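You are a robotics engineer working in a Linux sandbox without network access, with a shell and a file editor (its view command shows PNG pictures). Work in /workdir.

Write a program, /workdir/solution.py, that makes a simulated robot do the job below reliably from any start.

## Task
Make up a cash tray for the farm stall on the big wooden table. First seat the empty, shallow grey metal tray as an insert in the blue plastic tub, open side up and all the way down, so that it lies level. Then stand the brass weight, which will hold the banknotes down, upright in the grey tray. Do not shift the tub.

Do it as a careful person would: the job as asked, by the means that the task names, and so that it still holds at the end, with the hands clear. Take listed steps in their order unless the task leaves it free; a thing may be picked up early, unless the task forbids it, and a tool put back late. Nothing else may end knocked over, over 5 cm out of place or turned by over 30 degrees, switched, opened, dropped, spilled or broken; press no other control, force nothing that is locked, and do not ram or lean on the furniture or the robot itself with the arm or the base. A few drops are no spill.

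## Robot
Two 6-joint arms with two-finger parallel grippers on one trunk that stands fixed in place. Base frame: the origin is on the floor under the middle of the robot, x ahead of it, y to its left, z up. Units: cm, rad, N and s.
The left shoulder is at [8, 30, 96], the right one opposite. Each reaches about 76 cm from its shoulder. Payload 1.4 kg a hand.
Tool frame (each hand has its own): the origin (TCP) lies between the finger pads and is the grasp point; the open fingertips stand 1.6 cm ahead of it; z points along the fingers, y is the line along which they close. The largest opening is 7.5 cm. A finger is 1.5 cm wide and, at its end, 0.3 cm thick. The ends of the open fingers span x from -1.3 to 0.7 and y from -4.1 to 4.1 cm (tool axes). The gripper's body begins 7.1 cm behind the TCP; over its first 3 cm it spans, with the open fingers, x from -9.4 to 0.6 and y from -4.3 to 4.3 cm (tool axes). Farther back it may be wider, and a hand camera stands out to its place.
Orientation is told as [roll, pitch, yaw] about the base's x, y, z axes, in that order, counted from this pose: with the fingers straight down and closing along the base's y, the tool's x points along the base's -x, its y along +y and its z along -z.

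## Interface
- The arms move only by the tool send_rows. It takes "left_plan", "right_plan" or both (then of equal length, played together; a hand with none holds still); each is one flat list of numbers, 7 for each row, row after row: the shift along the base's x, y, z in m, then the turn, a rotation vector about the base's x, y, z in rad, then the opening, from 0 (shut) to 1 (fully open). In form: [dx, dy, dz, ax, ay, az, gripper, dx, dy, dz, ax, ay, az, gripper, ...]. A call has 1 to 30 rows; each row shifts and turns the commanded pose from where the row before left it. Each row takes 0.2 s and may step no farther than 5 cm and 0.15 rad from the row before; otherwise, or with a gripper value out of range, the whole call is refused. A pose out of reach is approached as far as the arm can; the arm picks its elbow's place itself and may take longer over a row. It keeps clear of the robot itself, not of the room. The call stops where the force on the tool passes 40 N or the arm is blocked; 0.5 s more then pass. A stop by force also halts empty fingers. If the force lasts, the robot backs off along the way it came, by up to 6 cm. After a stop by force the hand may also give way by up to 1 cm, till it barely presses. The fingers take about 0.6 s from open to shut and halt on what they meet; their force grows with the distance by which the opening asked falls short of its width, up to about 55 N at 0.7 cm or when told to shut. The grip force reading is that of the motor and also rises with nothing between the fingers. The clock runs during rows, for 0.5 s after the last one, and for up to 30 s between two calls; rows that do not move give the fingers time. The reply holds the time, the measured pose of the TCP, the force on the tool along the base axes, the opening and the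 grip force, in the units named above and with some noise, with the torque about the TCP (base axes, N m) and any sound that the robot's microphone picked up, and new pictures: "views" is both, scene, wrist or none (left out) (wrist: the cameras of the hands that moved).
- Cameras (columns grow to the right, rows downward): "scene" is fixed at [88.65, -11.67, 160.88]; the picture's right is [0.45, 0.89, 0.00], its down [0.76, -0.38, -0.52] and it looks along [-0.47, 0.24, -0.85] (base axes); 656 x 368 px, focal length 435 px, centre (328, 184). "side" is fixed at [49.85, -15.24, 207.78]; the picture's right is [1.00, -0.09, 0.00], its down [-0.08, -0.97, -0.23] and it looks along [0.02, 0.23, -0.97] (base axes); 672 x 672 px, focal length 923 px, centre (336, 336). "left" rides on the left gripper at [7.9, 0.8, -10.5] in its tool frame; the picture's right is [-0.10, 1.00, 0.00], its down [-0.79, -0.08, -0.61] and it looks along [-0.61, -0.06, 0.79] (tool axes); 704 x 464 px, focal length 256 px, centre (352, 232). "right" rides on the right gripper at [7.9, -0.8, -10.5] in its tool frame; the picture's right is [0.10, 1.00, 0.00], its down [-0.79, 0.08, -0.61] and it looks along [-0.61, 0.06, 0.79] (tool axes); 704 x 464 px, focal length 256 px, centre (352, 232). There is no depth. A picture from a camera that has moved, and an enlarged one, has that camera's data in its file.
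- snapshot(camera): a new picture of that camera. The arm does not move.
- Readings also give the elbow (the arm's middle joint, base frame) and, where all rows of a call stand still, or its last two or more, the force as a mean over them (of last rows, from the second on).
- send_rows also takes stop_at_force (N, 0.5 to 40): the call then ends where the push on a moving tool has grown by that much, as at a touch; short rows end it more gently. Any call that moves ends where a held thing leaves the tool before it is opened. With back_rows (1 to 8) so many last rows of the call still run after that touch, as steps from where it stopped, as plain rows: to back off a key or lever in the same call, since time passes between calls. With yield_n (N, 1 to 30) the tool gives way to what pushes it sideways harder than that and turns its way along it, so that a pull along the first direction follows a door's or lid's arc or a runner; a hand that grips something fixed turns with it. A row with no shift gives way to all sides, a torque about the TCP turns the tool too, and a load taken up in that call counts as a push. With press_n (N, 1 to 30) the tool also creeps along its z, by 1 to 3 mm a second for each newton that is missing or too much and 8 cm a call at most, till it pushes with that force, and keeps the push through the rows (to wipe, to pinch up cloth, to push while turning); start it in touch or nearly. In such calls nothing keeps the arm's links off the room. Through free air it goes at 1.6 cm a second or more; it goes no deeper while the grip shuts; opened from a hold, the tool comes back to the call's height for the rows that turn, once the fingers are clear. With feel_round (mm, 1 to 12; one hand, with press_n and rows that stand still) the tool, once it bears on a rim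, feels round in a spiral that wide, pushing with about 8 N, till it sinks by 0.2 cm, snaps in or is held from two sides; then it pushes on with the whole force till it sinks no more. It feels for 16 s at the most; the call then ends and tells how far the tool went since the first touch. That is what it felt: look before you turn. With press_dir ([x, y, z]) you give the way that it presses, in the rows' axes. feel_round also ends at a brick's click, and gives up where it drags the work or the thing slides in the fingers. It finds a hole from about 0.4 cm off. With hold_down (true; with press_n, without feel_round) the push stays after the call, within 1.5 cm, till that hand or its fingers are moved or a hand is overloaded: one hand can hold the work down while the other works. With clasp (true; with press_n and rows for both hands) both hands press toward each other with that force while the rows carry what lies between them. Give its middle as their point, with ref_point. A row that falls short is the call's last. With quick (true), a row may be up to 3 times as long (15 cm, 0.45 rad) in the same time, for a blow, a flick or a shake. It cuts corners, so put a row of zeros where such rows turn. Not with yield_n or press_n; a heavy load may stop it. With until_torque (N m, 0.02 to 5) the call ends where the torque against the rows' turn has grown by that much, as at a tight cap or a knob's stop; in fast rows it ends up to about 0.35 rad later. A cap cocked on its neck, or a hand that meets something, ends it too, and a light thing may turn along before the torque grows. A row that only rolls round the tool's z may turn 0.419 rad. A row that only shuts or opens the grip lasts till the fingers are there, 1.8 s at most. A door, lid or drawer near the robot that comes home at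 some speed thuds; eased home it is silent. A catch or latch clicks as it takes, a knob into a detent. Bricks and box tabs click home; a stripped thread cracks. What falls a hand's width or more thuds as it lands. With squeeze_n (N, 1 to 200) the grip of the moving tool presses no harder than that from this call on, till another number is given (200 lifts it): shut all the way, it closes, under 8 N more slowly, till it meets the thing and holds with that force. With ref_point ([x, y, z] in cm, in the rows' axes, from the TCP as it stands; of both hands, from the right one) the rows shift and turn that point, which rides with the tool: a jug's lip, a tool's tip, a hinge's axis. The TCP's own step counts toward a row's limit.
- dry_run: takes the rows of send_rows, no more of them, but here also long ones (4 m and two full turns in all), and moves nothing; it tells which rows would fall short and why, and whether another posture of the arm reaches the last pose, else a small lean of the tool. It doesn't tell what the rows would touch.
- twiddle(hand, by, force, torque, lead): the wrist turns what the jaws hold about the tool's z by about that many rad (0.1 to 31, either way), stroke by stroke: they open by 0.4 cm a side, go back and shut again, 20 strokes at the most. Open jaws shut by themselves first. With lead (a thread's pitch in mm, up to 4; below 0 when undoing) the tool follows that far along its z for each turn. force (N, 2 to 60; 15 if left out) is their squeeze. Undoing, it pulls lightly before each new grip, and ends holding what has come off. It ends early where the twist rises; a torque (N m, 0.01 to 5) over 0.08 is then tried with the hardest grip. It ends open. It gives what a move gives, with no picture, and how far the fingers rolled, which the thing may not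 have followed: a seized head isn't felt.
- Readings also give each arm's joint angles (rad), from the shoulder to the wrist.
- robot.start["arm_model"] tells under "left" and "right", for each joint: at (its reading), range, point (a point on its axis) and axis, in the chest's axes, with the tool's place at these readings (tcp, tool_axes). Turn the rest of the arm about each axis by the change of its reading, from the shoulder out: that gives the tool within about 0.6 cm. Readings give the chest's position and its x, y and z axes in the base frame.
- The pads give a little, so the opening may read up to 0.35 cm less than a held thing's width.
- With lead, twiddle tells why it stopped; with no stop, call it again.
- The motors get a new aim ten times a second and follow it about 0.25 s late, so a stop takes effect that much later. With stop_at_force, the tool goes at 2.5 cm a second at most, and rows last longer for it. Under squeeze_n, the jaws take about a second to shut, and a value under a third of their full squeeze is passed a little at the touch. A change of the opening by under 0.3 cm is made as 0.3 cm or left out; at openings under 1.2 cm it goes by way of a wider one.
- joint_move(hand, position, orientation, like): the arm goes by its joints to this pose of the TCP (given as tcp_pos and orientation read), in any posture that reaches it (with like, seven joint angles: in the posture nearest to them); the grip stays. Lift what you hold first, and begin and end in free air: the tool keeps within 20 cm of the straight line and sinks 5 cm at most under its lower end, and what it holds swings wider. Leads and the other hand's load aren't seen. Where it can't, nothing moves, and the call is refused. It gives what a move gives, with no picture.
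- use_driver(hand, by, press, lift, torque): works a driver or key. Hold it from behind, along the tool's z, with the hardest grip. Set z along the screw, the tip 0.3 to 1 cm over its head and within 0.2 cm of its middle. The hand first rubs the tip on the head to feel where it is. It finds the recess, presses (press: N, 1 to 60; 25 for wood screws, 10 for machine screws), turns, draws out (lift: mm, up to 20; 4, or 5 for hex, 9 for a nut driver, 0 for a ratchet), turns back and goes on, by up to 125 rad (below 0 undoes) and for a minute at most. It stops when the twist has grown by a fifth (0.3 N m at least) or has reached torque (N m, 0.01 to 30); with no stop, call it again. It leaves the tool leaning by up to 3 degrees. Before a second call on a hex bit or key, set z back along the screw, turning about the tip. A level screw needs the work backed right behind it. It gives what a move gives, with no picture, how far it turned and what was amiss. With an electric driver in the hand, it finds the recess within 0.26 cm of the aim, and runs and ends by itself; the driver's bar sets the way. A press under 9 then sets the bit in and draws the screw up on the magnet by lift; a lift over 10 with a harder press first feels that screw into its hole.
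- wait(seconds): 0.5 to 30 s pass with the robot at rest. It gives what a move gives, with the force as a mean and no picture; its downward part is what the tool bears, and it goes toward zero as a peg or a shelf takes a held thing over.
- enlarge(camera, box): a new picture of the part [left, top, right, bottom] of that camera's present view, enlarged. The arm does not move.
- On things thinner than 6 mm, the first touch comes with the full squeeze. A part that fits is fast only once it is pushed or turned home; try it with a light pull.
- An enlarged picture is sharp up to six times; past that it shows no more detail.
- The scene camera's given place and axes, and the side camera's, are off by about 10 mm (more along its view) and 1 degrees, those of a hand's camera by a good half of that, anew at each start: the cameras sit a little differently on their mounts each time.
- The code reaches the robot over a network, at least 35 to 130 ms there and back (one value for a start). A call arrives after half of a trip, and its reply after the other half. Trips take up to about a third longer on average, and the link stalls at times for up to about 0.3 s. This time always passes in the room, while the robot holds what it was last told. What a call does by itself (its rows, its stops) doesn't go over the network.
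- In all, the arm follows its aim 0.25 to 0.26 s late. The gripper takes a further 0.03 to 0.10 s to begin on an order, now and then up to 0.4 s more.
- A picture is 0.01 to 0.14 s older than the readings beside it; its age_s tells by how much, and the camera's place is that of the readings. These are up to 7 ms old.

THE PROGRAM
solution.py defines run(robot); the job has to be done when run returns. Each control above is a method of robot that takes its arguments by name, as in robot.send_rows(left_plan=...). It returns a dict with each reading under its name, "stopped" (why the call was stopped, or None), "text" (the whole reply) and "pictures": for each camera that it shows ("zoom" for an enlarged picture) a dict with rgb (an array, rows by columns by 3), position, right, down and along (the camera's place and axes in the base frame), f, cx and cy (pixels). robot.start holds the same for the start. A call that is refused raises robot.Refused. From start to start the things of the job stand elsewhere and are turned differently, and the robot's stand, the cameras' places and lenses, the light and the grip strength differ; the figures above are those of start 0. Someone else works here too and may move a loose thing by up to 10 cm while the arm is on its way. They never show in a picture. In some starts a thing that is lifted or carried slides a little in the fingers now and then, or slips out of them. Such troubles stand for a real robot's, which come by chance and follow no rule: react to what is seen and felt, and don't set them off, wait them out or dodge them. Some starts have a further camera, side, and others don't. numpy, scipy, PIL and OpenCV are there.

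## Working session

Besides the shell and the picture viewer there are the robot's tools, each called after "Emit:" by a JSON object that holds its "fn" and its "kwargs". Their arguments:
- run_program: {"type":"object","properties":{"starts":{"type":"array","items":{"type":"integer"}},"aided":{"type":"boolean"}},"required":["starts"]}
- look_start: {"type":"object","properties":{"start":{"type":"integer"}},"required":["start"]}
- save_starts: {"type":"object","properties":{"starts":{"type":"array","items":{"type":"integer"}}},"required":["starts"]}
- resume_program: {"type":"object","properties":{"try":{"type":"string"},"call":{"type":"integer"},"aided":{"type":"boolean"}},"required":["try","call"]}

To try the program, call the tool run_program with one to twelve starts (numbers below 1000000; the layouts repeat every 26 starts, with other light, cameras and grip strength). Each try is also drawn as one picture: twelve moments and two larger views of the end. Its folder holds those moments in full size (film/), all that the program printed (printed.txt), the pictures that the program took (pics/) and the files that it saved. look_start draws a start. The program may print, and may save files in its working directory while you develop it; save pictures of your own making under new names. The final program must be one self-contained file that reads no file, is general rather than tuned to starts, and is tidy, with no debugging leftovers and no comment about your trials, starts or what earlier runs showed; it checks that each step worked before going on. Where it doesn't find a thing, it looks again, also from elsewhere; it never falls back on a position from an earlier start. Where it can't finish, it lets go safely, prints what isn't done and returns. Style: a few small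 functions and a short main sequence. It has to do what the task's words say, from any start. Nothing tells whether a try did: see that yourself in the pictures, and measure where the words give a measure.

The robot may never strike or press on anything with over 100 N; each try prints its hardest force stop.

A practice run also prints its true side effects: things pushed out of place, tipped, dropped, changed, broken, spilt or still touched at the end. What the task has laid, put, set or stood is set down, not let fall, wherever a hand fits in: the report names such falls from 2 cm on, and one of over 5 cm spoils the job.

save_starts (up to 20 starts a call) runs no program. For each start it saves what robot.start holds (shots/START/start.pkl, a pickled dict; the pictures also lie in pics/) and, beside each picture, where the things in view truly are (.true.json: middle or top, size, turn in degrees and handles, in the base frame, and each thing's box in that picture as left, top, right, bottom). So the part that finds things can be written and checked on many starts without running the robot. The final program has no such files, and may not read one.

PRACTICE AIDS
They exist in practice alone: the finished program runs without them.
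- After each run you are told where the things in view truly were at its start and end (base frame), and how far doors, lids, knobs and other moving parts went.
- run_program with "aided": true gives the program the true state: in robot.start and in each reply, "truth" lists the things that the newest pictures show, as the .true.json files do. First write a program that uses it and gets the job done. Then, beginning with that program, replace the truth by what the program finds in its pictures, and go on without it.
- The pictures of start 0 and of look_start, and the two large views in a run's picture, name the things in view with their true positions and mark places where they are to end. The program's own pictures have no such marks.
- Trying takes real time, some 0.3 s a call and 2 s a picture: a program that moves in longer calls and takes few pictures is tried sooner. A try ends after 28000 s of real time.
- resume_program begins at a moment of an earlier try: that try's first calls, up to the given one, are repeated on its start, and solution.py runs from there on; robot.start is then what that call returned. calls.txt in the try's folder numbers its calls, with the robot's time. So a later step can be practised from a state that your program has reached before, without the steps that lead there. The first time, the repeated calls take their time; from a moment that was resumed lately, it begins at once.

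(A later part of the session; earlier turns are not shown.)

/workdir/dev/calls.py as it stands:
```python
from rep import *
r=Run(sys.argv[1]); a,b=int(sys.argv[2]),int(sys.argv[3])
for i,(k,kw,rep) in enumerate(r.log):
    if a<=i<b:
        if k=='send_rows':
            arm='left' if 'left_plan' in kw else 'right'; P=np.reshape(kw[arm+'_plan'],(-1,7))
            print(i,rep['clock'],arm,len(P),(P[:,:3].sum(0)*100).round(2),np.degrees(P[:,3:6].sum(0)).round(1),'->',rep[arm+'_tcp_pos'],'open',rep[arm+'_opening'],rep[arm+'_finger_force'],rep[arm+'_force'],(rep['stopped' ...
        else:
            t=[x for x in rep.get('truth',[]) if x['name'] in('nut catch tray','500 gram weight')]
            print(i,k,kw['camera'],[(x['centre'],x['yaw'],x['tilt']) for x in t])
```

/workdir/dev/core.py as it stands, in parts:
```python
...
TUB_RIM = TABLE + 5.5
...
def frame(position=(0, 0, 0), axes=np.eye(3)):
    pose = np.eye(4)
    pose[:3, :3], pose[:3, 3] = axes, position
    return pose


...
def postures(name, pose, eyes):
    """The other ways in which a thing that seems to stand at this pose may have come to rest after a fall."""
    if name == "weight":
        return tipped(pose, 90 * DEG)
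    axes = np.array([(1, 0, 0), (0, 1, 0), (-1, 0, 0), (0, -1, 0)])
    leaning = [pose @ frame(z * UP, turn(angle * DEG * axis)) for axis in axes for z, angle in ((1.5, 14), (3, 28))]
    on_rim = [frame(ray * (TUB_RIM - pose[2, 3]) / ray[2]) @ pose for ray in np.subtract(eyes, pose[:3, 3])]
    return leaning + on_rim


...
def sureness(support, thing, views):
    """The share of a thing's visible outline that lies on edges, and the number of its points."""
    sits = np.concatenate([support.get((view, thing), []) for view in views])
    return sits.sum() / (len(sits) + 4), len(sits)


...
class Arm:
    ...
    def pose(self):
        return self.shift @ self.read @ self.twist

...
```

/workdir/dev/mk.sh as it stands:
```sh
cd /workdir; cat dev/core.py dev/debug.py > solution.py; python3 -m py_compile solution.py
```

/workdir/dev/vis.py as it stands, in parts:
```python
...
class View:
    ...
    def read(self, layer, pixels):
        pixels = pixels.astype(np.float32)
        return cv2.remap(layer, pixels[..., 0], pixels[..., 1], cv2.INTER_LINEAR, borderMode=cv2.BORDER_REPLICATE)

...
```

```bash
cd /workdir; grep -E "LOOK|SURVEY|CAL|PLAN|PRINT" runs/022_start86/out.txt | cut -c1-170; grep -E "LOOK|PLAN|PRINT|STOP" runs/022_start89/out.txt | cut -c1-170;  grep -E "LOOK|PLAN|PRINT|STOP" runs/022_start87/out.txt | cut -c1-170
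```

```text
CAL tub:0.79/0.94/0.78/0.81/0.84/0.41=0.87 tray:0.63/0.66/0.63/0.83/0.00/0.00=0.76 weight:0.00/0.00/0.00/0.00/0.73/0.68=0.74
 SURVEY left 24.0 mount [-0.27 -0.06 -0.01][-0.0 0.0 -0.0] hand [-1.19 -0.01 0.07][1.9 1.1 -0.4] tub:0.54=0.54 tray:0.62=0.62 weight:0.43=0.43
 SURVEY right -24.0 mount [0.04 0.27 -0.34][-0.2 -0.0 0.0] hand [-0.86 -0.35 0.29][0.8 0.9 0.0] tub:0.73=0.73 tray:0.63=0.63 weight:0.66=0.66
PLAN tray call 22 left tcp [-7.3 0.0 2.2] r=44.5 yaw,lean,tilt=[-30 20 -0] m=10.3 -> rest [-0.9 0.0 1.0] tip 5 cpu 0.1
 LOOK 0 call 28 t=31.9 cpu 1.4 left tub:0.00/0.80/0.70=0.73 tray:0.64/0.67/0.70=0.70 hand+[0.47 0.12 -0.08][-0.3 1.9 -0.2] w=3.24
 LOOK 1 call 33 t=35.6 cpu 1.2 left tub:0.00/0.79/0.73=0.77 tray:0.64/0.72/0.68=0.69 hand+[-0.00 -0.01 0.04][0.1 0.3 -0.2] w=3.24
 LOOK 2 call 38 t=39.1 cpu 1.3 left tub:0.00/0.79/0.70=0.75 tray:0.64/0.74/0.61=0.66 hand+[0.05 -0.14 0.16][0.0 -0.2 -0.1] w=3.24
 LOOK 3 call 52 t=49.9 cpu 1.3 left tub:0.52/0.81/0.71=0.76 tray:0.61/0.72/0.62=0.65 hand+[0.08 -0.08 -0.00][0.1 0.0 -0.0] w=0.27
 LOOK 4 call 57 t=53.7 cpu 1.2 left tub:0.65/0.82/0.67=0.72 tray:0.71/0.69/0.66=0.71 hand+[0.08 -0.06 0.06][-0.1 -0.0 0.1] w=0.27
PLAN tray call 57 left tcp [-7.3 -0.0 2.4] r=44.6 yaw,lean,tilt=[-30 20 -0] m=8.4 -> rest [-0.9 -0.0 1.0] tip 5 cpu 0.1 r=49.0 yaw,lean,tilt=[-72 20 5] m=5.8
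 LOOK 5 call 62 t=59.5 cpu 1.7 left tub:0.79/0.84/0.77=0.82 tray:0.80/0.80/0.68=0.78 weight:0.00/0.00/0.00=0.00 hand+[0.65 0.65 -0.10][-1.2 1.6 -0.4] w=0.27
 LOOK 6 call 67 t=63.6 cpu 1.8 left tub:0.81/0.89/0.76=0.85 tray:0.78/0.78/0.74=0.79 weight:0.00/0.00/0.00=0.00 hand+[0.09 -0.03 0.04][-0.2 0.4 -0.4] w=0.27
 LOOK 7 call 73 t=68.5 cpu 2.0 left tub:0.83/0.90/0.77=0.85 tray:0.71/0.78/0.68=0.73 weight:0.00/0.00/0.00=0.00 hand+[0.10 -0.08 0.11][-0.2 -0.0 -0.1] w=0.27
 LOOK 8 call 77 t=71.9 cpu 1.8 left tub:0.82/0.90/0.73=0.83 tray:0.74/0.81/0.75=0.79 weight:0.00/0.00/0.00=0.00 hand+[0.04 -0.25 0.00][0.3 0.2 -0.1] w=0.27
 LOOK 9 call 86 t=80.7 cpu 1.7 left tub:0.83/0.89/0.83=0.86 tray:0.80/0.00/0.74=0.77 weight:0.00/0.00/0.04=0.04 hand+[0.14 0.01 0.05][0.5 -0.4 0.3] w=0.9
PRINT the tray is in the tub
PLAN weight call 86 left tcp [0.0 0.0 2.4] r=61.4 yaw,lean,tilt=[-1 45 -0] m=6.0 -> rest [-0.0 0.0 0.3] tip 0 cpu 0.2
 LOOK 10 call 93 t=87.8 cpu 0.9 left tub:0.87/0.32/0.00=0.88 tray:0.00/0.00/0.00=0.00 weight:0.74/0.00/0.75=0.78 hand+[-0.12 0.17 -0.73][1.5 -1.3 0.0] w=7.49
 LOOK 11 call 98 t=90.9 cpu 1.0 left tub:0.87/0.32/0.00=0.88 tray:0.00/0.00/0.00=0.00 weight:0.73/0.00/0.71=0.75 hand+[0.06 -0.01 -0.02][0.0 -0.1 0.1] w=7.49
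 LOOK 12 call 104 t=95.2 cpu 0.8 left tub:0.88/0.32/0.00=0.88 tray:0.00/0.00/0.00=0.00 weight:0.00/0.00/0.68=0.68 hand+[0.06 0.01 -0.06][0.0 -0.0 0.0] w=7.49
 LOOK 13 call 120 t=108.0 cpu 0.8 left tub:0.00/0.32/0.00=0.32 tray:0.00/0.00/0.00=0.00 weight:0.65/0.00/0.68=0.72 hand+[0.08 0.15 -0.14][-0.0 0.0 -0.0] w=4.17
 LOOK 14 call 125 t=111.3 cpu 0.9 left tub:0.00/0.19/0.00=0.19 tray:0.00/0.00/0.00=0.00 weight:0.69/0.00/0.68=0.73 hand+[0.15 -0.02 0.00][-0.1 -0.0 -0.0] w=4.17
PLAN weight call 125 left tcp [0.0 -0.0 2.2] r=61.7 yaw,lean,tilt=[-2 45 0] m=3.3 -> rest [-0.0 0.0 0.3] tip 0 cpu 0.1 r=56.1 yaw,lean,tilt=[15 45 -0] m=10.3
 LOOK 15 call 131 t=117.7 cpu 2.2 left tub:0.81/0.89/0.84=0.86 tray:0.79/0.48/0.68=0.75 weight:0.00/0.00/0.71=0.71 hand+[-0.46 -0.71 0.51][0.1 -0.7 0.9] w=4.17
 LOOK 16 call 137 t=122.4 cpu 2.1 left tub:0.81/0.91/0.88=0.88 tray:0.78/0.52/0.66=0.73 weight:0.00/0.00/0.71=0.71 hand+[0.04 -0.08 -0.00][0.1 -0.1 0.2] w=4.17
 LOOK 17 call 142 t=126.4 cpu 2.4 left tub:0.80/0.92/0.87=0.87 tray:0.78/0.44/0.65=0.72 weight:0.00/0.00/0.71=0.71 hand+[0.06 -0.02 0.05][0.2 -0.1 0.2] w=4.17
 LOOK 18 call 148 t=131.6 cpu 2.3 left tub:0.80/0.92/0.82=0.87 tray:0.77/0.58/0.70=0.75 weight:0.00/0.00/0.66=0.66 hand+[0.26 -0.03 -0.01][0.4 -0.0 0.2] w=4.17
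 LOOK 19 call 153 t=136.0 cpu 1.9 left tub:0.80/0.92/0.81=0.87 tray:0.77/0.69/0.65=0.76 weight:0.23/0.00/0.57=0.58 hand+[0.06 0.00 0.05][0.0 -0.1 -0.1] w=4.17
 LOOK 20 call 162 t=145.7 cpu 2.4 left tub:0.81/0.88/0.83=0.86 tray:0.80/0.49/0.63=0.73 weight:0.66/0.00/0.73=0.74 hand+[0.07 0.05 0.13][-0.1 -0.0 -0.0] w=5.77
PRINT the weight is in the tray
PLAN tray call 30 left tcp [7.3 0.0 2.2] r=52.7 yaw,lean,tilt=[35 25 0] m=5.8 -> rest [21.8 0.4 0.0] tip 0 cpu 2.7
 LOOK 0 call 36 t=47.6 cpu 0.9 left tray:0.76/0.68/0.75=0.75 hand+[-0.41 0.17 -0.10][1.9 1.7 -0.0] w=3.17
 LOOK 1 call 42 t=52.1 cpu 0.9 left tray:0.45/0.66/0.71=0.70 hand+[-0.02 -0.11 -0.02][-0.0 0.0 -0.1] w=3.17
 LOOK 2 call 48 t=56.5 cpu 0.8 left tray:0.07/0.65/0.66=0.67 hand+[-0.01 -0.08 0.06][-0.2 -0.0 0.2] w=3.17
 LOOK 3 call 61 t=66.9 cpu 0.8 left tray:0.01/0.73/0.60=0.67 hand+[-0.14 -0.08 0.02][-0.1 -0.3 -0.1] w=0.26
 LOOK 4 call 65 t=69.8 cpu 0.8 left tray:0.19/0.77/0.62=0.70 hand+[0.06 -0.09 0.07][-0.1 -0.4 -0.2] w=0.26
PLAN tray call 65 left tcp [7.4 0.0 2.1] r=52.8 yaw,lean,tilt=[34 26 -1] m=3.7 -> rest [21.8 0.4 0.0] tip 0 cpu 1.2 r=55.0 yaw,lean,tilt=[4 25 -1] m=5.1
 LOOK 5 call 71 t=76.5 cpu 1.2 left tub:0.00/0.87/0.73=0.84 tray:0.57/0.84/0.65=0.74 hand+[0.21 0.42 -0.14][-0.7 -0.7 0.7] w=0.26
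 LOOK 6 call 75 t=79.0 cpu 1.1 left tub:0.00/0.86/0.80=0.88 tray:0.52/0.83/0.63=0.73 hand+[0.02 0.03 -0.02][-0.1 -0.1 0.0] w=0.26
 LOOK 7 call 79 t=81.8 cpu 1.4 left tub:0.00/0.87/0.80=0.86 tray:0.55/0.81/0.63=0.72 hand+[-0.02 0.01 -0.11][-0.1 -0.1 0.0] w=0.26
 LOOK 8 call 85 t=86.4 cpu 1.1 left tub:0.00/0.87/0.73=0.82 tray:0.68/0.72/0.71=0.74 hand+[0.03 0.03 -0.02][0.2 0.1 -0.0] w=0.26
 LOOK 9 call 95 t=96.4 cpu 1.5 left tub:0.00/0.87/0.79=0.83 tray:0.70/0.82/0.76=0.79 hand+[-0.15 -0.08 -0.13][-0.4 0.3 -0.1] w=3.23
PLAN tray call 95 right tcp [-7.3 0.0 2.1] r=60.0 yaw,lean,tilt=[-42 45 0] m=4.6 -> rest [0.7 0.0 0.4] tip 0 cpu 0.1
 LOOK 10 call 104 t=112.0 cpu 1.4 right tub:0.59/0.78/0.74=0.76 tray:0.56/0.68/0.63=0.62 hand+[0.56 -0.77 -0.06][-1.7 -0.8 -0.4] w=3.2
 LOOK 11 call 109 t=116.1 cpu 1.7 right tub:0.58/0.80/0.75=0.77 tray:0.58/0.77/0.60=0.63 hand+[-0.09 -0.05 -0.09][0.2 0.2 0.2] w=3.2
 LOOK 12 call 115 t=121.3 cpu 1.7 right tub:0.59/0.83/0.62=0.70 tray:0.58/0.82/0.67=0.69 hand+[-0.08 0.15 -0.09][0.1 -0.3 -0.4] w=3.2
 LOOK 13 call 128 t=132.8 cpu 1.6 right tub:0.64/0.82/0.72=0.75 tray:0.62/0.83/0.56=0.66 hand+[-0.11 0.07 0.00][-0.1 -0.0 0.5] w=0.2
 LOOK 14 call 134 t=138.2 cpu 1.8 right tub:0.76/0.78/0.74=0.77 tray:0.72/0.81/0.52=0.68 hand+[-0.17 0.30 -0.06][-0.1 0.4 0.5] w=0.2
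PLAN tray call 134 right tcp [-7.4 0.0 1.9] r=59.8 yaw,lean,tilt=[-42 44 1] m=2.8 -> rest [0.7 -0.0 0.4] tip 0 cpu 0.1 r=54.3 yaw,lean,tilt=[-9 44 1] m=13.7
   STOPPED stopped in row 8 (right hand): the held thing left the tool; the commanded pose is now the measured one
PRINT the tray slipped out of the fingers; looking again
PLAN tray call 145 right tcp [-7.3 0.0 2.2] r=56.8 yaw,lean,tilt=[-22 30 0] m=5.0 -> rest [0.7 0.0 0.4] tip 0 cpu 0.1
 LOOK 15 call 151 t=163.1 cpu 1.8 right tub:0.60/0.11/0.66=0.66 tray:0.56/0.79/0.67=0.66 hand+[-0.01 0.18 -0.20][0.5 0.2 -1.1] w=3.2
 LOOK 16 call 156 t=167.5 cpu 1.6 right tub:0.56/0.28/0.72=0.73 tray:0.56/0.79/0.68=0.67 hand+[-0.05 -0.03 0.04][0.1 -0.2 -0.3] w=3.2
 LOOK 17 call 162 t=172.7 cpu 1.6 right tub:0.18/0.41/0.73=0.74 tray:0.57/0.78/0.68=0.68 hand+[-0.05 0.01 -0.01][0.3 -0.7 0.1] w=3.2
   STOPPED stopped in row 2 (right hand): the held thing left the tool; the commanded pose is now the measured one
PRINT the tray slipped out of the fingers; looking again
PLAN tray call 181 right tcp [-7.3 0.0 2.2] r=56.7 yaw,lean,tilt=[-22 35 0] m=6.8 -> rest [0.7 0.0 0.4] tip 0 cpu 0.1
 LOOK 18 call 187 t=204.6 cpu 1.7 right tub:0.61/0.21/0.69=0.70 tray:0.56/0.78/0.66=0.65 hand+[0.10 -0.13 -0.01][-0.3 0.5 -0.0] w=3.2
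 LOOK 19 call 192 t=209.0 cpu 1.7 right tub:0.48/0.28/0.72=0.73 tray:0.57/0.79/0.69=0.68 hand+[-0.00 -0.05 0.03][0.2 -0.3 -0.1] w=3.2
 LOOK 20 call 198 t=214.1 cpu 1.7 right tub:0.00/0.37/0.72=0.72 tray:0.58/0.78/0.63=0.66 hand+[-0.13 -0.06 -0.01][0.0 0.5 0.0] w=3.2
 LOOK 21 call 212 t=226.8 cpu 1.7 right tub:0.52/0.25/0.73=0.73 tray:0.67/0.80/0.47=0.64 hand+[-0.11 0.25 -0.10][-0.2 0.1 0.3] w=0.2
 LOOK 22 call 218 t=232.2 cpu 1.7 right tub:0.67/0.19/0.69=0.71 tray:0.68/0.78/0.61=0.69 hand+[-0.00 0.18 0.01][0.1 0.1 0.4] w=0.2
PLAN tray call 218 right tcp [-7.5 -0.0 1.9] r=56.8 yaw,lean,tilt=[-22 34 1] m=4.7 -> rest [0.7 -0.0 0.4] tip 0 cpu 0.1 r=52.6 yaw,lean,tilt=[-0 35 1] m=12.0
 LOOK 23 call 223 t=238.3 cpu 2.3 right tub:0.73/0.90/0.77=0.82 tray:0.69/0.72/0.61=0.69 weight:0.00/0.00/0.73=0.73 hand+[-0.23 0.37 0.19][0.5 -1.1 -0.5] w=0.2
 LOOK 24 call 229 t=244.1 cpu 2.3 right tub:0.75/0.90/0.76=0.81 tray:0.59/0.72/0.44=0.59 weight:0.00/0.00/0.68=0.68 hand+[-0.00 0.14 0.06][-0.1 -0.4 0.0] w=0.2
 LOOK 25 call 235 t=249.8 cpu 2.3 right tub:0.76/0.91/0.79=0.82 tray:0.60/0.79/0.73=0.72 weight:0.00/0.00/0.62=0.62 hand+[0.19 -0.13 -0.15][0.3 0.0 0.0] w=0.2
 LOOK 26 call 241 t=255.3 cpu 2.2 right tub:0.79/0.92/0.77=0.83 tray:0.57/0.70/0.43=0.63 weight:0.00/0.00/0.61=0.61 hand+[0.03 -0.05 -0.06][0.1 0.4 -0.1] w=0.2
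 LOOK 27 call 246 t=260.2 cpu 2.0 right tub:0.78/0.92/0.68=0.80 tray:0.69/0.82/0.00=0.78 weight:0.00/0.00/0.56=0.56 hand+[0.10 -0.00 -0.12][0.1 -0.6 0.1] w=0.2
 LOOK 28 call 257 t=271.7 cpu 2.3 right tub:0.78/0.92/0.85=0.85 tray:0.77/0.81/0.77=0.81 weight:0.26/0.00/0.70=0.67 hand+[-0.15 0.11 0.18][0.1 0.1 0.2] w=0.82
PLAN tub call 257 right by [0.11 13.05 0.00][0.0 -0.0 4.8] tcp [0.0 6.8 4.8] r=46.4 yaw,lean,tilt=[-99 0 12] m=7.3
 LOOK 29 call 263 t=280.3 cpu 1.9 right tub:0.78/0.88/0.84=0.84 tray:0.78/0.68/0.73=0.76 weight:0.53/0.00/0.00=0.53 hand+[-1.16 0.24 -0.05][-0.6 1.7 -0.1] w=3.2
 LOOK 30 call 269 t=285.9 cpu 2.1 right tub:0.77/0.87/0.84=0.84 tray:0.78/0.68/0.74=0.77 weight:0.54/0.00/0.00=0.54 hand+[0.02 0.01 -0.01][0.0 -0.1 -0.1] w=3.2
 LOOK 31 call 274 t=290.7 cpu 1.9 right tub:0.77/0.88/0.68=0.79 tray:0.77/0.72/0.59=0.71 weight:0.58/0.00/0.00=0.58 hand+[0.12 -0.05 -0.07][-0.2 0.1 -0.3] w=3.2
PRINT the tray is in the tub
PLAN weight call 289 right tcp [0.0 0.0 2.4] r=52.7 yaw,lean,tilt=[-4 35 0] m=10.1 -> rest [0.0 0.0 0.3] tip 0 cpu 0.2
 LOOK 32 call 295 t=320.8 cpu 1.4 right tub:0.88/0.83/0.78=0.88 tray:0.71/0.00/0.34=0.68 weight:0.74/0.00/0.72=0.76 hand+[0.51 -0.34 0.18][1.4 0.2 0.5] w=7.49
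 LOOK 33 call 301 t=325.5 cpu 1.4 right tub:0.88/0.83/0.78=0.88 tray:0.74/0.00/0.00=0.74 weight:0.73/0.00/0.73=0.77 hand+[0.07 0.03 -0.06][0.1 0.1 0.1] w=7.49
 LOOK 34 call 306 t=329.9 cpu 1.3 right tub:0.88/0.83/0.75=0.87 tray:0.75/0.00/0.00=0.75 weight:0.60/0.00/0.71=0.74 hand+[0.02 0.08 0.07][-0.3 0.4 -0.1] w=7.49
 LOOK 35 call 318 t=340.4 cpu 1.4 right tub:0.86/0.80/0.73=0.84 tray:0.29/0.00/0.00=0.29 weight:0.71/0.00/0.71=0.77 hand+[-0.10 0.06 -0.21][0.0 0.1 -0.0] w=4.22
 LOOK 36 call 324 t=345.5 cpu 1.3 right tub:0.82/0.00/0.80=0.84 tray:0.00/0.00/0.63=0.63 weight:0.71/0.00/0.72=0.77 hand+[-0.09 0.03 -0.13][0.5 0.2 0.3] w=4.22
PLAN weight call 324 right tcp [-0.2 -0.1 2.2] r=52.2 yaw,lean,tilt=[-3 34 -0] m=8.6 -> rest [0.0 0.0 0.3] tip 0 cpu 0.1 r=56.0 yaw,lean,tilt=[-10 35 -1] m=7.3
 LOOK 37 call 330 t=352.6 cpu 2.7 right tub:0.81/0.90/0.77=0.84 tray:0.71/0.77/0.61=0.72 weight:0.17/0.00/0.72=0.70 hand+[0.51 -0.18 -0.08][-0.7 0.4 -0.0] w=4.22
 LOOK 38 call 335 t=357.8 cpu 2.6 right tub:0.82/0.89/0.80=0.85 tray:0.75/0.76/0.51=0.70 weight:0.30/0.00/0.69=0.67 hand+[0.02 0.05 -0.08][-0.1 -0.2 -0.1] w=4.22
 LOOK 39 call 341 t=363.8 cpu 2.5 right tub:0.80/0.90/0.79=0.84 tray:0.74/0.71/0.50=0.68 weight:0.36/0.00/0.64=0.65 hand+[-0.01 0.11 0.09][0.2 -0.1 -0.0] w=4.22
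 LOOK 40 call 345 t=368.0 cpu 2.2 right tub:0.79/0.91/0.69=0.79 tray:0.75/0.68/0.59=0.72 weight:0.38/0.00/0.58=0.59 hand+[-0.07 0.14 -0.02][0.3 0.2 0.2] w=4.22
 LOOK 41 call 355 t=380.0 cpu 2.4 right tub:0.81/0.90/0.83=0.85 tray:0.74/0.75/0.44=0.65 weight:0.67/0.00/0.75=0.75 hand+[0.02 -0.14 0.12][-0.1 -0.8 0.1] w=5.84
PRINT the weight is in the tray
PLAN tray call 21 left tcp [-7.3 0.0 2.2] r=49.9 yaw,lean,tilt=[-12 25 -0] m=9.9 -> rest [-0.7 -0.0 0.4] tip 0 cpu 0.1
 LOOK 0 call 27 t=33.3 cpu 1.7 left tub:0.66/0.72/0.69=0.71 tray:0.04/0.04/0.07=0.06 hand+[0.02 0.01 -0.01][-0.1 -0.0 0.1] w=3.25
PRINT the tray is not where it was; looking again
PLAN tray call 34 left tcp [7.3 0.0 2.2] r=56.9 yaw,lean,tilt=[-19 35 0] m=6.7 -> rest [-5.3 24.1 0.0] tip 0 cpu 4.4
 LOOK 1 call 40 t=53.0 cpu 1.5 left tub:0.72/0.86/0.72=0.79 tray:0.70/0.81/0.73=0.76 hand+[-0.15 0.02 -0.90][-1.6 -1.1 -0.1] w=3.25
 LOOK 2 call 46 t=57.5 cpu 1.5 left tub:0.72/0.86/0.76=0.81 tray:0.74/0.81/0.69=0.76 hand+[0.05 0.03 0.02][0.0 -0.1 -0.1] w=3.25
 LOOK 3 call 52 t=61.7 cpu 1.3 left tub:0.71/0.86/0.74=0.80 tray:0.76/0.80/0.64=0.74 hand+[0.00 0.04 0.03][0.2 0.2 -0.0] w=3.25
 LOOK 4 call 64 t=71.1 cpu 1.3 left tub:0.73/0.86/0.76=0.80 tray:0.61/0.77/0.62=0.69 hand+[-0.01 -0.02 -0.07][0.1 0.4 0.2] w=0.25
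 LOOK 5 call 69 t=74.9 cpu 1.4 left tub:0.77/0.87/0.75=0.85 tray:0.65/0.77/0.56=0.67 hand+[0.00 -0.21 -0.16][0.2 0.1 0.1] w=0.25
PLAN tray call 69 left tcp [7.3 0.0 2.1] r=57.2 yaw,lean,tilt=[-20 35 1] m=3.7 -> rest [-5.4 24.0 0.0] tip 0 cpu 1.7 r=47.4 yaw,lean,tilt=[-15 35 -0] m=15.5
 LOOK 6 call 74 t=81.0 cpu 1.5 left tub:0.77/0.71/0.36=0.67 tray:0.56/0.82/0.59=0.67 hand+[0.08 -0.27 -0.03][-0.3 -0.6 -0.2] w=0.25
 LOOK 7 call 80 t=85.0 cpu 1.4 left tub:0.75/0.65/0.73=0.76 tray:0.58/0.80/0.57=0.67 hand+[-0.02 0.02 -0.05][-0.1 -0.3 0.2] w=0.25
 LOOK 8 call 85 t=88.5 cpu 1.3 left tub:0.72/0.62/0.77=0.76 tray:0.58/0.75/0.58=0.65 hand+[-0.00 0.17 -0.07][-0.1 -0.1 0.3] w=0.25
 LOOK 9 call 89 t=91.0 cpu 1.3 left tub:0.70/0.58/0.72=0.73 tray:0.59/0.70/0.61=0.65 hand+[0.02 0.08 -0.02][-0.1 0.0 0.2] w=0.25
 LOOK 10 call 98 t=99.6 cpu 1.7 left tub:0.70/0.54/0.79=0.76 tray:0.64/0.72/0.78=0.74 hand+[-0.08 -0.01 -0.15][-0.4 0.4 0.1] w=3.14
PLAN tray call 98 left tcp [-7.3 0.0 2.2] r=45.8 yaw,lean,tilt=[3 30 0] m=15.0 -> rest [0.7 0.0 0.4] tip 0 cpu 0.2
 LOOK 11 call 105 t=105.8 cpu 1.8 left tub:0.68/0.48/0.74=0.73 tray:0.60/0.74/0.69=0.68 hand+[-0.02 0.55 0.35][1.3 -0.1 -0.0] w=3.14
 LOOK 12 call 110 t=110.0 cpu 1.9 left tub:0.69/0.48/0.72=0.72 tray:0.65/0.70/0.68=0.69 hand+[0.06 -0.03 -0.00][0.2 0.3 0.1] w=3.14
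 LOOK 13 call 114 t=113.3 cpu 1.5 left tub:0.69/0.48/0.73=0.73 tray:0.66/0.71/0.66=0.69 hand+[0.03 -0.09 -0.04][-0.0 -0.0 0.1] w=3.14
 LOOK 14 call 128 t=124.4 cpu 2.0 left tub:0.72/0.62/0.68=0.71 tray:0.57/0.71/0.64=0.64 hand+[-0.08 0.17 -0.15][-0.4 0.6 0.2] w=0.25
 LOOK 15 call 133 t=128.9 cpu 1.8 left tub:0.76/0.67/0.68=0.73 tray:0.56/0.78/0.68=0.67 hand+[0.01 0.00 0.02][-0.0 0.1 0.1] w=0.25
PLAN tray call 133 left tcp [-7.2 0.0 2.3] r=45.8 yaw,lean,tilt=[3 30 1] m=12.4 -> rest [0.7 -0.0 0.4] tip 0 cpu 0.1 r=50.8 yaw,lean,tilt=[-62 30 1] m=5.5
 LOOK 16 call 138 t=136.8 cpu 2.3 left tub:0.73/0.71/0.80=0.78 tray:0.71/0.49/0.71=0.70 weight:0.66/0.46/0.26=0.48 hand+[0.65 0.82 0.20][-2.4 1.6 0.5] w=0.25
 LOOK 17 call 143 t=141.1 cpu 2.3 left tub:0.76/0.73/0.76=0.78 tray:0.71/0.74/0.73=0.74 weight:0.67/0.39/0.22=0.47 hand+[0.03 -0.00 0.04][-0.1 0.3 -0.4] w=0.25
 LOOK 18 call 149 t=146.1 cpu 2.2 left tub:0.74/0.75/0.80=0.79 tray:0.69/0.79/0.69=0.72 weight:0.67/0.00/0.31=0.50 hand+[-0.02 0.06 -0.11][0.1 0.3 -0.0] w=0.25
 LOOK 19 call 155 t=151.2 cpu 2.5 left tub:0.74/0.82/0.74=0.77 tray:0.48/0.70/0.63=0.59 weight:0.67/0.00/0.44=0.57 hand+[0.00 -0.07 -0.02][-0.2 0.2 0.0] w=0.25
 LOOK 20 call 161 t=156.7 cpu 2.4 left tub:0.79/0.86/0.75=0.81 tray:0.64/0.70/0.75=0.73 weight:0.70/0.00/0.40=0.56 hand+[-0.04 -0.05 -0.02][0.2 -0.1 -0.1] w=0.25
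 LOOK 21 call 171 t=167.5 cpu 2.3 left tub:0.76/0.83/0.84=0.82 tray:0.70/0.74/0.76=0.77 weight:0.70/0.00/0.35=0.49 hand+[0.11 0.21 -0.11][0.5 -0.4 0.2] w=0.9
PRINT the tray is in the tub
PLAN weight call 171 right tcp [0.0 0.0 2.4] r=51.2 yaw,lean,tilt=[29 40 -0] m=12.5 -> rest [-0.0 0.0 0.3] tip 0 cpu 0.3
 LOOK 22 call 179 t=180.9 cpu 2.0 right tub:0.88/0.72/0.72=0.79 tray:0.69/0.16/0.00=0.68 weight:0.68/0.76/0.76=0.77 hand+[0.04 -0.45 -0.36][0.6 1.3 -0.2] w=7.5
 LOOK 23 call 184 t=185.0 cpu 1.8 right tub:0.87/0.72/0.73=0.81 tray:0.70/0.23/0.00=0.69 weight:0.70/0.43/0.72=0.74 hand+[-0.08 -0.05 -0.12][0.0 -0.0 -0.0] w=7.5
 LOOK 24 call 190 t=190.2 cpu 1.6 right tub:0.88/0.72/0.78=0.87 tray:0.70/0.21/0.00=0.69 weight:0.58/0.00/0.66=0.66 hand+[-0.13 -0.04 -0.15][-0.3 -0.1 -0.2] w=7.5
 LOOK 25 call 205 t=202.9 cpu 1.5 right tub:0.88/0.67/0.70=0.77 tray:0.69/0.00/0.00=0.69 weight:0.44/0.13/0.63=0.61 hand+[-0.09 -0.00 -0.15][0.1 0.1 0.3] w=4.2
 LOOK 26 call 210 t=207.0 cpu 1.5 right tub:0.85/0.51/0.77=0.80 tray:0.26/0.00/0.44=0.45 weight:0.53/0.00/0.61=0.63 hand+[-0.06 0.24 -0.00][-0.2 0.1 -0.0] w=4.14
PLAN weight call 210 right tcp [0.1 -0.1 2.2] r=51.2 yaw,lean,tilt=[29 40 1] m=10.2 -> rest [0.0 -0.0 0.3] tip 0 cpu 0.1 r=59.8 yaw,lean,tilt=[12 40 0] m=5.6
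 LOOK 27 call 215 t=213.2 cpu 2.3 right tub:0.76/0.90/0.85=0.84 tray:0.58/0.79/0.56=0.69 weight:0.16/0.00/0.66=0.58 hand+[0.43 -0.60 -0.83][-0.8 -1.1 0.7] w=4.09
 LOOK 28 call 221 t=218.2 cpu 2.2 right tub:0.75/0.90/0.84=0.84 tray:0.55/0.80/0.59=0.70 weight:0.09/0.00/0.67=0.59 hand+[-0.04 -0.05 -0.15][-0.0 -0.0 0.1] w=4.09
 LOOK 29 call 225 t=221.9 cpu 2.4 right tub:0.75/0.89/0.78=0.81 tray:0.57/0.76/0.49=0.66 weight:0.21/0.00/0.65=0.60 hand+[-0.08 -0.00 -0.04][-0.3 -0.1 0.0] w=4.09
 LOOK 30 call 231 t=227.0 cpu 2.1 right tub:0.73/0.88/0.75=0.79 tray:0.55/0.79/0.54=0.71 weight:0.51/0.00/0.48=0.55 hand+[-0.08 0.07 0.01][-0.2 0.1 0.0] w=4.09
 LOOK 31 call 237 t=231.6 cpu 2.3 right tub:0.73/0.88/0.76=0.79 tray:0.52/0.79/0.55=0.68 weight:0.50/0.00/0.50=0.55 hand+[-0.09 0.11 -0.14][-0.0 0.2 0.1] w=4.09
 LOOK 32 call 246 t=241.8 cpu 2.4 right tub:0.75/0.89/0.84=0.83 tray:0.58/0.79/0.64=0.71 weight:0.60/0.32/0.66=0.66 hand+[0.10 -0.11 0.02][-0.2 0.4 0.2] w=5.77
PRINT the weight is in the tray
```

```bash
cd /workdir; export OMP_NUM_THREADS=1; awk '/LOOK 14/{f=1} f&&n++<22' runs/022_start89/out.txt | cut -c1-170; python3 dev/calls.py runs/022_start89 130 145; ls runs/022_start89/film runs/022_start89/pics | head -30
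```

```text
 LOOK 14 call 134 t=138.2 cpu 1.8 right tub:0.76/0.78/0.74=0.77 tray:0.72/0.81/0.52=0.68 hand+[-0.17 0.30 -0.06][-0.1 0.4 0.5] w=0.2
      tub [59.07 -12.82 80.00] yaw 91.9 tilt 0.0 | err [0.27 -0.12 0.00] yaw -0.1 T tilt None
      tray [57.94 8.99 87.73] yaw 80.0 tilt 0.6 | err [0.25 -0.20 0.23] yaw -0.0 T tilt 1
      grasp [-0.05 0.02 -0.17][1.0 -1.4 0.1]
PLAN tray call 134 right tcp [-7.4 0.0 1.9] r=59.8 yaw,lean,tilt=[-42 44 1] m=2.8 -> rest [0.7 -0.0 0.4] tip 0 cpu 0.1 r=54.3 yaw,lean,tilt=[-9 44 1] m=13.7
   STOPPED stopped in row 8 (right hand): the held thing left the tool; the commanded pose is now the measured one
PRINT the tray slipped out of the fingers; looking again
   grip 2.0 -> 2.01 drift [-0.03 0.00 -0.04][-0.0 0.1 0.0] at z=91.35
   move right z=92.9 calls 2 err [0.02 -0.07 -0.35][-0.2 0.3 -0.0] lead [0.10 0.06 1.19][0.6 -1.2 -0.1] m 7.9
   move right z=98.9 calls 1 err [0.23 0.13 0.52][0.3 -0.7 0.0] lead [-0.13 -0.07 0.67][0.2 -0.5 -0.1] m 5.1
   move right z=100.0 calls 2 err [-0.25 0.19 0.12][0.1 0.3 -0.1] lead [0.00 -0.09 -0.29][0.3 -0.2 0.1] m 8.1
FIND call 143 tub [58.87 -25.85 80.00] yaw 87.2 tilt 0.0 | err [0.17 -0.05 0.00] yaw 0.2 T tilt None
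FIND call 143 tray [59.44 -2.87 80.00] yaw 88.6 tilt 0.0 | err [0.34 -0.17 0.00] yaw 0.6 T tilt 0
FIND call 143 weight [58.03 -37.61 80.00] yaw -0.0 tilt 0.0 | err [0.23 0.09 -0.05] yaw 55.0 T tilt 0
EXAMINE call 145 tray [59.41 -2.86 80.00] yaw 88.6 tilt 0.0 | err [0.31 -0.16 0.00] yaw 0.6 T tilt 0 axis [0.00 0.00 1.00] cpu 1.1
PLAN tray call 145 right tcp [-7.3 0.0 2.2] r=56.8 yaw,lean,tilt=[-22 30 0] m=5.0 -> rest [0.7 0.0 0.4] tip 0 cpu 0.1
   move right z=91.0 calls 1 err [0.37 0.11 0.29][0.6 -0.3 0.2] lead [-0.29 -0.14 -0.58][-0.3 0.5 -0.1] m 2.3
   move right z=88.2 calls 2 err [-0.01 -0.00 -0.54][0.0 0.4 0.0] lead [-0.18 -0.11 0.73][-0.1 -1.1 -0.1] m 3.7
 LOOK 15 call 151 t=163.1 cpu 1.8 right tub:0.60/0.11/0.66=0.66 tray:0.56/0.79/0.67=0.66 hand+[-0.01 0.18 -0.20][0.5 0.2 -1.1] w=3.2
      tub [58.93 -25.92 80.00] yaw 87.2 tilt 0.0 | err [0.23 -0.12 -0.00] yaw 0.2 T tilt None
      tray [59.45 -2.87 80.00] yaw 88.5 tilt 0.0 | err [0.35 -0.17 0.00] yaw 0.5 T tilt 0
   move right z=84.5 calls 2 err [-0.09 -0.09 -0.02][-0.1 -0.2 -0.0] lead [0.10 -0.07 0.38][0.1 -0.8 0.2] m 4.9
130 138.2 right 1 [-0.08 -0.01 -0.21] [-0.1 -0.1 -0. ] -> [55.43, 2.39, 91.04] open 0.2 54.2 [6.9, 5.8, -0.2]  
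131 enlarge scene [([57.7, 9.2, 88.5], 170.0, 1), ([57.8, -37.7, 83.0], -55.0, 0)]
132 enlarge side [([57.7, 9.2, 88.5], 170.0, 1), ([57.8, -37.7, 83.0], -55.0, 0)]
133 snapshot right [([57.7, 9.2, 88.5], 170.0, 1), ([57.8, -37.7, 83.0], -55.0, 0)]
134 142.6 right 12 [  2.73 -21.54   0.21] [-1.6 -1.7 11.9] -> [58.74, -10.36, 92.73] open 0.0 41.9 [0.1, 0.6, -0.2] stopped in row 8 (right hand): 
135 143.8 right 2 [0. 0. 0.] [0. 0. 0.] -> [58.71, -10.36, 92.69] open 2.01 0.0 [-1.7, -1.0, 0.4]  
136 144.9 right 2 [ 0.03 -0.    1.54] [ 0.  -0.1 -0. ] -> [58.65, -10.35, 93.43] open 2.01 0.1 [2.2, 1.2, -0.7]  
137 145.8 right 1 [ 0.09 -0.01  0.8 ] [ 0.4 -0.7 -0.1] -> [58.76, -10.43, 93.88] open 2.01 0.1 [0.9, 0.8, -0.9]  
138 147.8 right 7 [-0.02  0.07  6.35] [ 0.2 -0.3  0. ] -> [58.97, -10.23, 100.75] open 2.01 0.1 [-2.2, -1.2, -2.5]  
139 152.7 right 21 [-36.19 -35.91   0.59] [  5.2  26.3 -30.3] -> [22.89, -46.31, 102.19] open 2.01 0.1 [2.8, -0.4, 0.9]  
140 153.5 right 1 [-0.12  0.01 -0.85] [0.8 0.5 0.1] -> [22.52, -46.11, 101.46] open 2.01 0.1 [0.0, 2.0, -0.7]  
141 snapshot scene [([59.1, -2.7, 81.0], 178.0, 0), ([57.8, -37.7, 83.0], -55.0, 0)]
142 snapshot side [([59.1, -2.7, 81.0], 178.0, 0), ([57.8, -37.7, 83.0], -55.0, 0)]
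143 enlarge scene [([59.1, -2.7, 81.0], 178.0, 0), ([57.8, -37.7, 83.0], -55.0, 0)]
144 enlarge side [([59.1, -2.7, 81.0], 178.0, 0), ([57.8, -37.7, 83.0], -55.0, 0)]
runs/022_start89/film:
00_0s.png
01_24s.png
02_51s.png
03_67s.png
04_92s.png
05_116s.png
06_153s.png
07_180s.png
08_217s.png
09_259s.png
10_315s.png
11_389s.png

runs/022_start89/pics:
000_left.json
000_left.png
000_right.json
000_right.png
000_scene.json
000_scene.png
000_side.json
000_side.png
003_scene.json
003_scene.png
004_side.json
004_side.png
005_zoom.json
005_zoom.png
006_zoom.json
```

View /workdir/runs/022_start89/film.png

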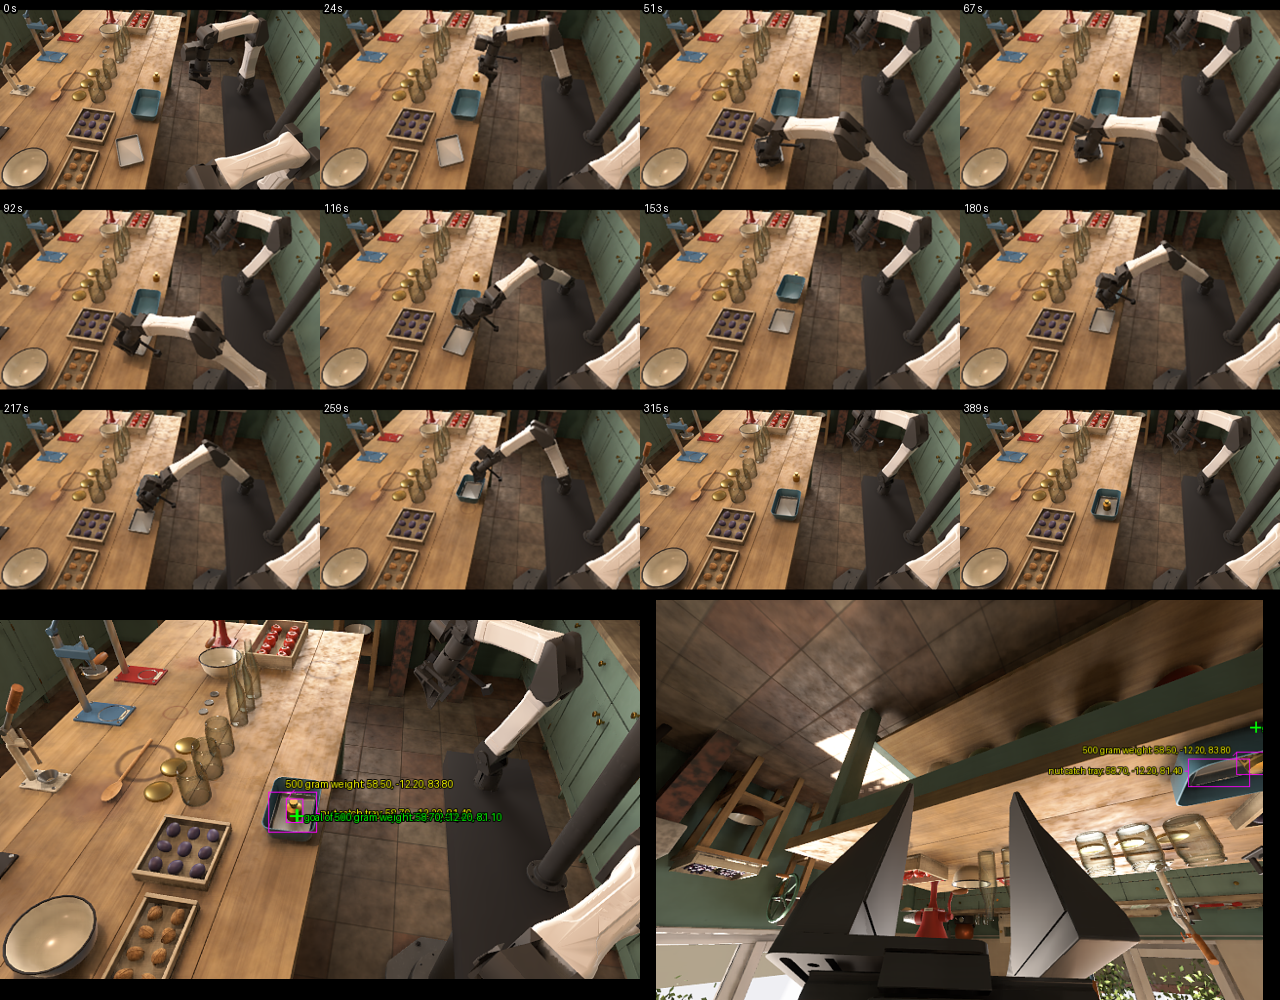

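```bash
cd /workdir; python3 - <<'E'
p='dev/core.py'; s=open(p).read()
def rep(a,b):
    global s
    assert s.count(a)==1,(s.count(a),a); s=s.replace(a,b)
rep("""    on_rim = [frame(ray * (TUB_RIM - pose[2, 3]) / ray[2]) @ pose for ray in np.subtract(eyes, pose[:3, 3])]
    return leaning + on_rim
""","""    rays = [eye - pose[:3, 3] for eye in eyes]
    return leaning + [frame(ray * (TUB_RIM - pose[2, 3]) / ray[2]) @ pose for ray in rays]  # or flat on the tub's rim
""")
rep("""    sits = np.concatenate([support.get((view, thing), []) for view in views])
""","""    sits = np.array([sit for view in views for sit in support.get((view, thing), [])])
""")
open(p,'w').write(s)
E
awk 'length>120' dev/core.py; sh dev/mk.sh
```

```text
(no output)
```

Emit:
{"fn": "run_program", "kwargs": {"starts": [105,107,108,109,110,111,112,113,114,115,116,130], "aided": true}}

```text
start 105: the program ran to its end; ended at 192 s after 174 calls; force stops 0; side effects: none; picture: runs/024_start105/film.png
truly, at the start (base frame, cm): nut catch tray middle [59.8, 42.0, 81.0], turned 174.0 degrees; blue tray top [56.7, 7.8, 80.4], turned -129.0 degrees; 500 gram weight middle [48.1, -11.9, 83.0], turned -130.0 degrees; plastic tub middle [56.7, 7.8, 82.7], turned -129.0 degrees; empty jar middle [83.0, -26.0, 85.7], turned 90.0 degrees; empty jar middle [83.0, -37.0, 85.7], turned 90.0 degrees
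truly, at the end (base frame, cm): nut catch tray middle [57.2, 8.2, 81.4], turned 141.0 degrees; blue tray top [56.7, 7.8, 80.4], turned -129.0 degrees; 500 gram weight middle [57.3, 8.1, 83.8], turned -114.0 degrees
the tray is not where it was; looking again
the tray is in the tub
the weight is in the tray

start 107: the program ran to its end; ended at 230 s after 251 calls; force stops 0; side effects: none; picture: runs/024_start107/film.png
truly, at the start (base frame, cm): nut catch tray middle [62.5, 34.1, 81.0], turned 140.0 degrees; blue tray top [58.8, 3.9, 80.4], turned 125.0 degrees; 500 gram weight middle [55.8, -26.7, 83.0], turned -44.0 degrees; plastic tub middle [58.8, 3.9, 82.7], turned 125.0 degrees
truly, at the end (base frame, cm): nut catch tray middle [59.3, 3.0, 81.4], turned -145.0 degrees; blue tray top [58.7, 3.8, 80.4], turned 125.0 degrees; 500 gram weight middle [59.5, 3.0, 83.8], turned -4.0 degrees
the tray is not where it was; looking again
the tray is in the tub
the weight is in the tray

start 108: the program ran to its end; ended at 247 s after 243 calls; force stops 0; side effects: none; picture: runs/024_start108/film.png
truly, at the start (base frame, cm): nut catch tray middle [64.0, 44.7, 81.0], turned -123.0 degrees; blue tray top [64.9, 12.5, 80.4], turned 108.0 degrees; 500 gram weight middle [58.6, -22.7, 83.0], turned 117.0 degrees
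truly, at the end (base frame, cm): nut catch tray middle [65.4, 11.8, 81.4], turned -162.0 degrees; blue tray top [64.9, 12.5, 80.4], turned 108.0 degrees; 500 gram weight middle [65.6, 11.8, 83.8], turned 177.0 degrees
the tray is in the tub
the weight is in the tray

start 109: the program ran to its end; ended at 231 s after 226 calls; force stops 0; side effects: none; picture: runs/024_start109/film.png
truly, at the start (base frame, cm): nut catch tray middle [58.2, 38.5, 81.0], turned 18.0 degrees; blue tray top [54.4, 5.7, 80.4], turned -103.0 degrees; 500 gram weight middle [50.2, -20.4, 83.0], turned -30.0 degrees; plastic tub middle [54.4, 5.7, 82.7], turned -103.0 degrees; empty jar middle [83.0, -32.0, 85.7], turned 90.0 degrees; empty jar middle [83.0, -21.0, 85.7], turned 90.0 degrees
truly, at the end (base frame, cm): nut catch tray middle [54.7, 6.4, 81.4], turned -12.0 degrees; blue tray top [54.4, 5.7, 80.4], turned -103.0 degrees; 500 gram weight middle [54.4, 4.7, 83.8], turned -84.0 degrees
the tray slipped out of the fingers; looking again
the fingers missed the tray; looking again
the tray is in the tub
the weight is in the tray

start 110: the program ran to its end; ended at 170 s after 176 calls; force stops 0; side effects: none; picture: runs/024_start110/film.png
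truly, at the start (base frame, cm): nut catch tray middle [62.6, 32.5, 81.0], turned 30.0 degrees; blue tray top [61.5, 9.5, 80.4], turned -89.0 degrees; 500 gram weight middle [47.3, -16.0, 83.0], turned 11.0 degrees; plastic tub middle [61.5, 9.5, 82.7], turned -89.0 degrees
truly, at the end (base frame, cm): nut catch tray middle [61.7, 8.9, 81.4], turned 1.0 degrees; blue tray top [61.5, 9.5, 80.4], turned -89.0 degrees; 500 gram weight middle [61.9, 8.8, 83.8], turned 54.0 degrees
the tray is not where it was; looking again
the tray is in the tub
the weight is in the tray

start 111: the program ran to its end; ended at 173 s after 157 calls; force stops 0; side effects: none; picture: runs/024_start111/film.png
truly, at the start (base frame, cm): nut catch tray middle [49.9, 26.4, 81.0], turned -2.0 degrees; blue tray top [58.8, 0.2, 80.4], turned -61.0 degrees; 500 gram weight middle [56.4, -20.8, 83.0], turned 81.0 degrees; plastic tub middle [58.8, 0.2, 82.7], turned -61.0 degrees
truly, at the end (base frame, cm): nut catch tray middle [59.3, -0.3, 81.4], turned 29.0 degrees; blue tray top [58.9, 0.3, 80.4], turned -61.0 degrees; 500 gram weight middle [59.4, -0.4, 83.8], turned 67.0 degrees
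the tray is in the tub
the weight is in the tray

start 112: the program ran to its end; ended at 179 s after 165 calls; force stops 0; side effects: none; picture: runs/024_start112/film.png
truly, at the start (base frame, cm): nut catch tray middle [55.2, 31.4, 81.0], turned 143.0 degrees; blue tray top [58.1, 10.3, 80.4], turned -6.0 degrees; 500 gram weight middle [48.5, -14.4, 83.0], turned -120.0 degrees; plastic tub middle [58.1, 10.3, 82.7], turned -6.0 degrees
truly, at the end (base frame, cm): nut catch tray middle [58.9, 10.5, 81.4], turned 84.0 degrees; blue tray top [58.1, 10.3, 80.4], turned -6.0 degrees; 500 gram weight middle [59.1, 10.4, 83.8], turned -81.0 degrees
the tray is in the tub
the weight is in the tray

start 113: the program ran to its end; ended at 190 s after 174 calls; force stops 0; side effects: none; picture: runs/024_start113/film.png
truly, at the start (base frame, cm): nut catch tray middle [57.7, 26.0, 81.0], turned 155.0 degrees; blue tray top [55.4, 2.6, 80.4], turned 176.0 degrees; 500 gram weight middle [56.7, -23.7, 83.0], turned -128.0 degrees; plastic tub middle [55.4, 2.6, 82.7], turned 176.0 degrees
truly, at the end (base frame, cm): nut catch tray middle [55.9, 2.4, 81.4], turned 86.0 degrees; blue tray top [55.4, 2.6, 80.4], turned 176.0 degrees; 500 gram weight middle [54.6, 2.6, 83.8], turned -97.0 degrees
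the tray is not where it was; looking again
the tray is in the tub
the weight is in the tray

start 114: the program ran to its end; ended at 288 s after 256 calls; force stops 0; side effects: none; picture: runs/024_start114/film.png
truly, at the start (base frame, cm): nut catch tray middle [58.5, 30.0, 81.0], turned 142.0 degrees; blue tray top [57.9, 6.8, 80.4], turned 24.0 degrees; 500 gram weight middle [53.0, -8.4, 83.0], turned -8.0 degrees; plastic tub middle [57.9, 6.8, 82.7], turned 24.0 degrees
truly, at the end (base frame, cm): nut catch tray middle [58.5, 7.2, 81.4], turned 112.0 degrees; blue tray top [57.9, 7.1, 80.4], turned 23.0 degrees; 500 gram weight middle [57.1, 6.5, 83.8], turned -44.0 degrees
the tray does not come in line with its place; looking again
the tray is in the tub
the weight is in the tray

start 115: the program ran to its end; ended at 262 s after 244 calls; force stops 0; side effects: none; picture: runs/024_start115/film.png
truly, at the start (base frame, cm): nut catch tray middle [61.0, 15.4, 81.0], turned -154.0 degrees; blue tray top [58.8, -12.7, 80.4], turned 92.0 degrees; 500 gram weight middle [57.8, -37.7, 83.0], turned -55.0 degrees; plastic tub middle [58.8, -12.7, 82.7], turned 92.0 degrees
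truly, at the end (base frame, cm): nut catch tray middle [58.8, -11.9, 81.4], turned -179.0 degrees; blue tray top [58.7, -12.7, 80.4], turned 91.0 degrees; 500 gram weight middle [58.7, -11.9, 83.8], turned -35.0 degrees
the tray is not where it was; looking again
the tray is in the tub
the weight is in the tray

start 116: the program ran to its end; ended at 328 s after 323 calls; force stops 0; side effects: none; picture: runs/024_start116/film.png
truly, at the start (base frame, cm): nut catch tray middle [60.9, 20.0, 81.0], turned 33.0 degrees; blue tray top [57.8, -11.9, 80.4], turned 168.0 degrees; 500 gram weight middle [54.1, -30.2, 83.0], turned 66.0 degrees; plastic tub middle [57.8, -11.9, 82.7], turned 168.0 degrees
truly, at the end (base frame, cm): nut catch tray middle [58.7, -11.9, 81.4], turned 78.0 degrees; blue tray top [57.8, -11.9, 80.4], turned 168.0 degrees; 500 gram weight middle [58.5, -12.0, 83.8], turned 52.0 degrees
the tray is in the tub
the weight slipped out of the fingers; looking again
the weight slipped out of the fingers; looking again
the weight slipped out of the fingers; looking again
the weight is in the tray

start 130: the program ran to its end; ended at 318 s after 314 calls; force stops 0; side effects: none; picture: runs/024_start130/film.png
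truly, at the start (base frame, cm): nut catch tray middle [58.9, 34.2, 81.0], turned 101.0 degrees; blue tray top [61.4, 13.9, 80.4], turned 54.0 degrees; 500 gram weight middle [66.1, -10.8, 83.0], turned -161.0 degrees; plastic tub middle [61.4, 13.9, 82.7], turned 54.0 degrees
truly, at the end (base frame, cm): nut catch tray middle [61.7, 14.7, 81.4], turned 144.0 degrees; blue tray top [61.4, 13.9, 80.4], turned 54.0 degrees; 500 gram weight middle [61.7, 14.5, 83.8], turned -167.0 degrees
the tray is not where it was; looking again
the tray is in the tub
the weight is in the tray
```

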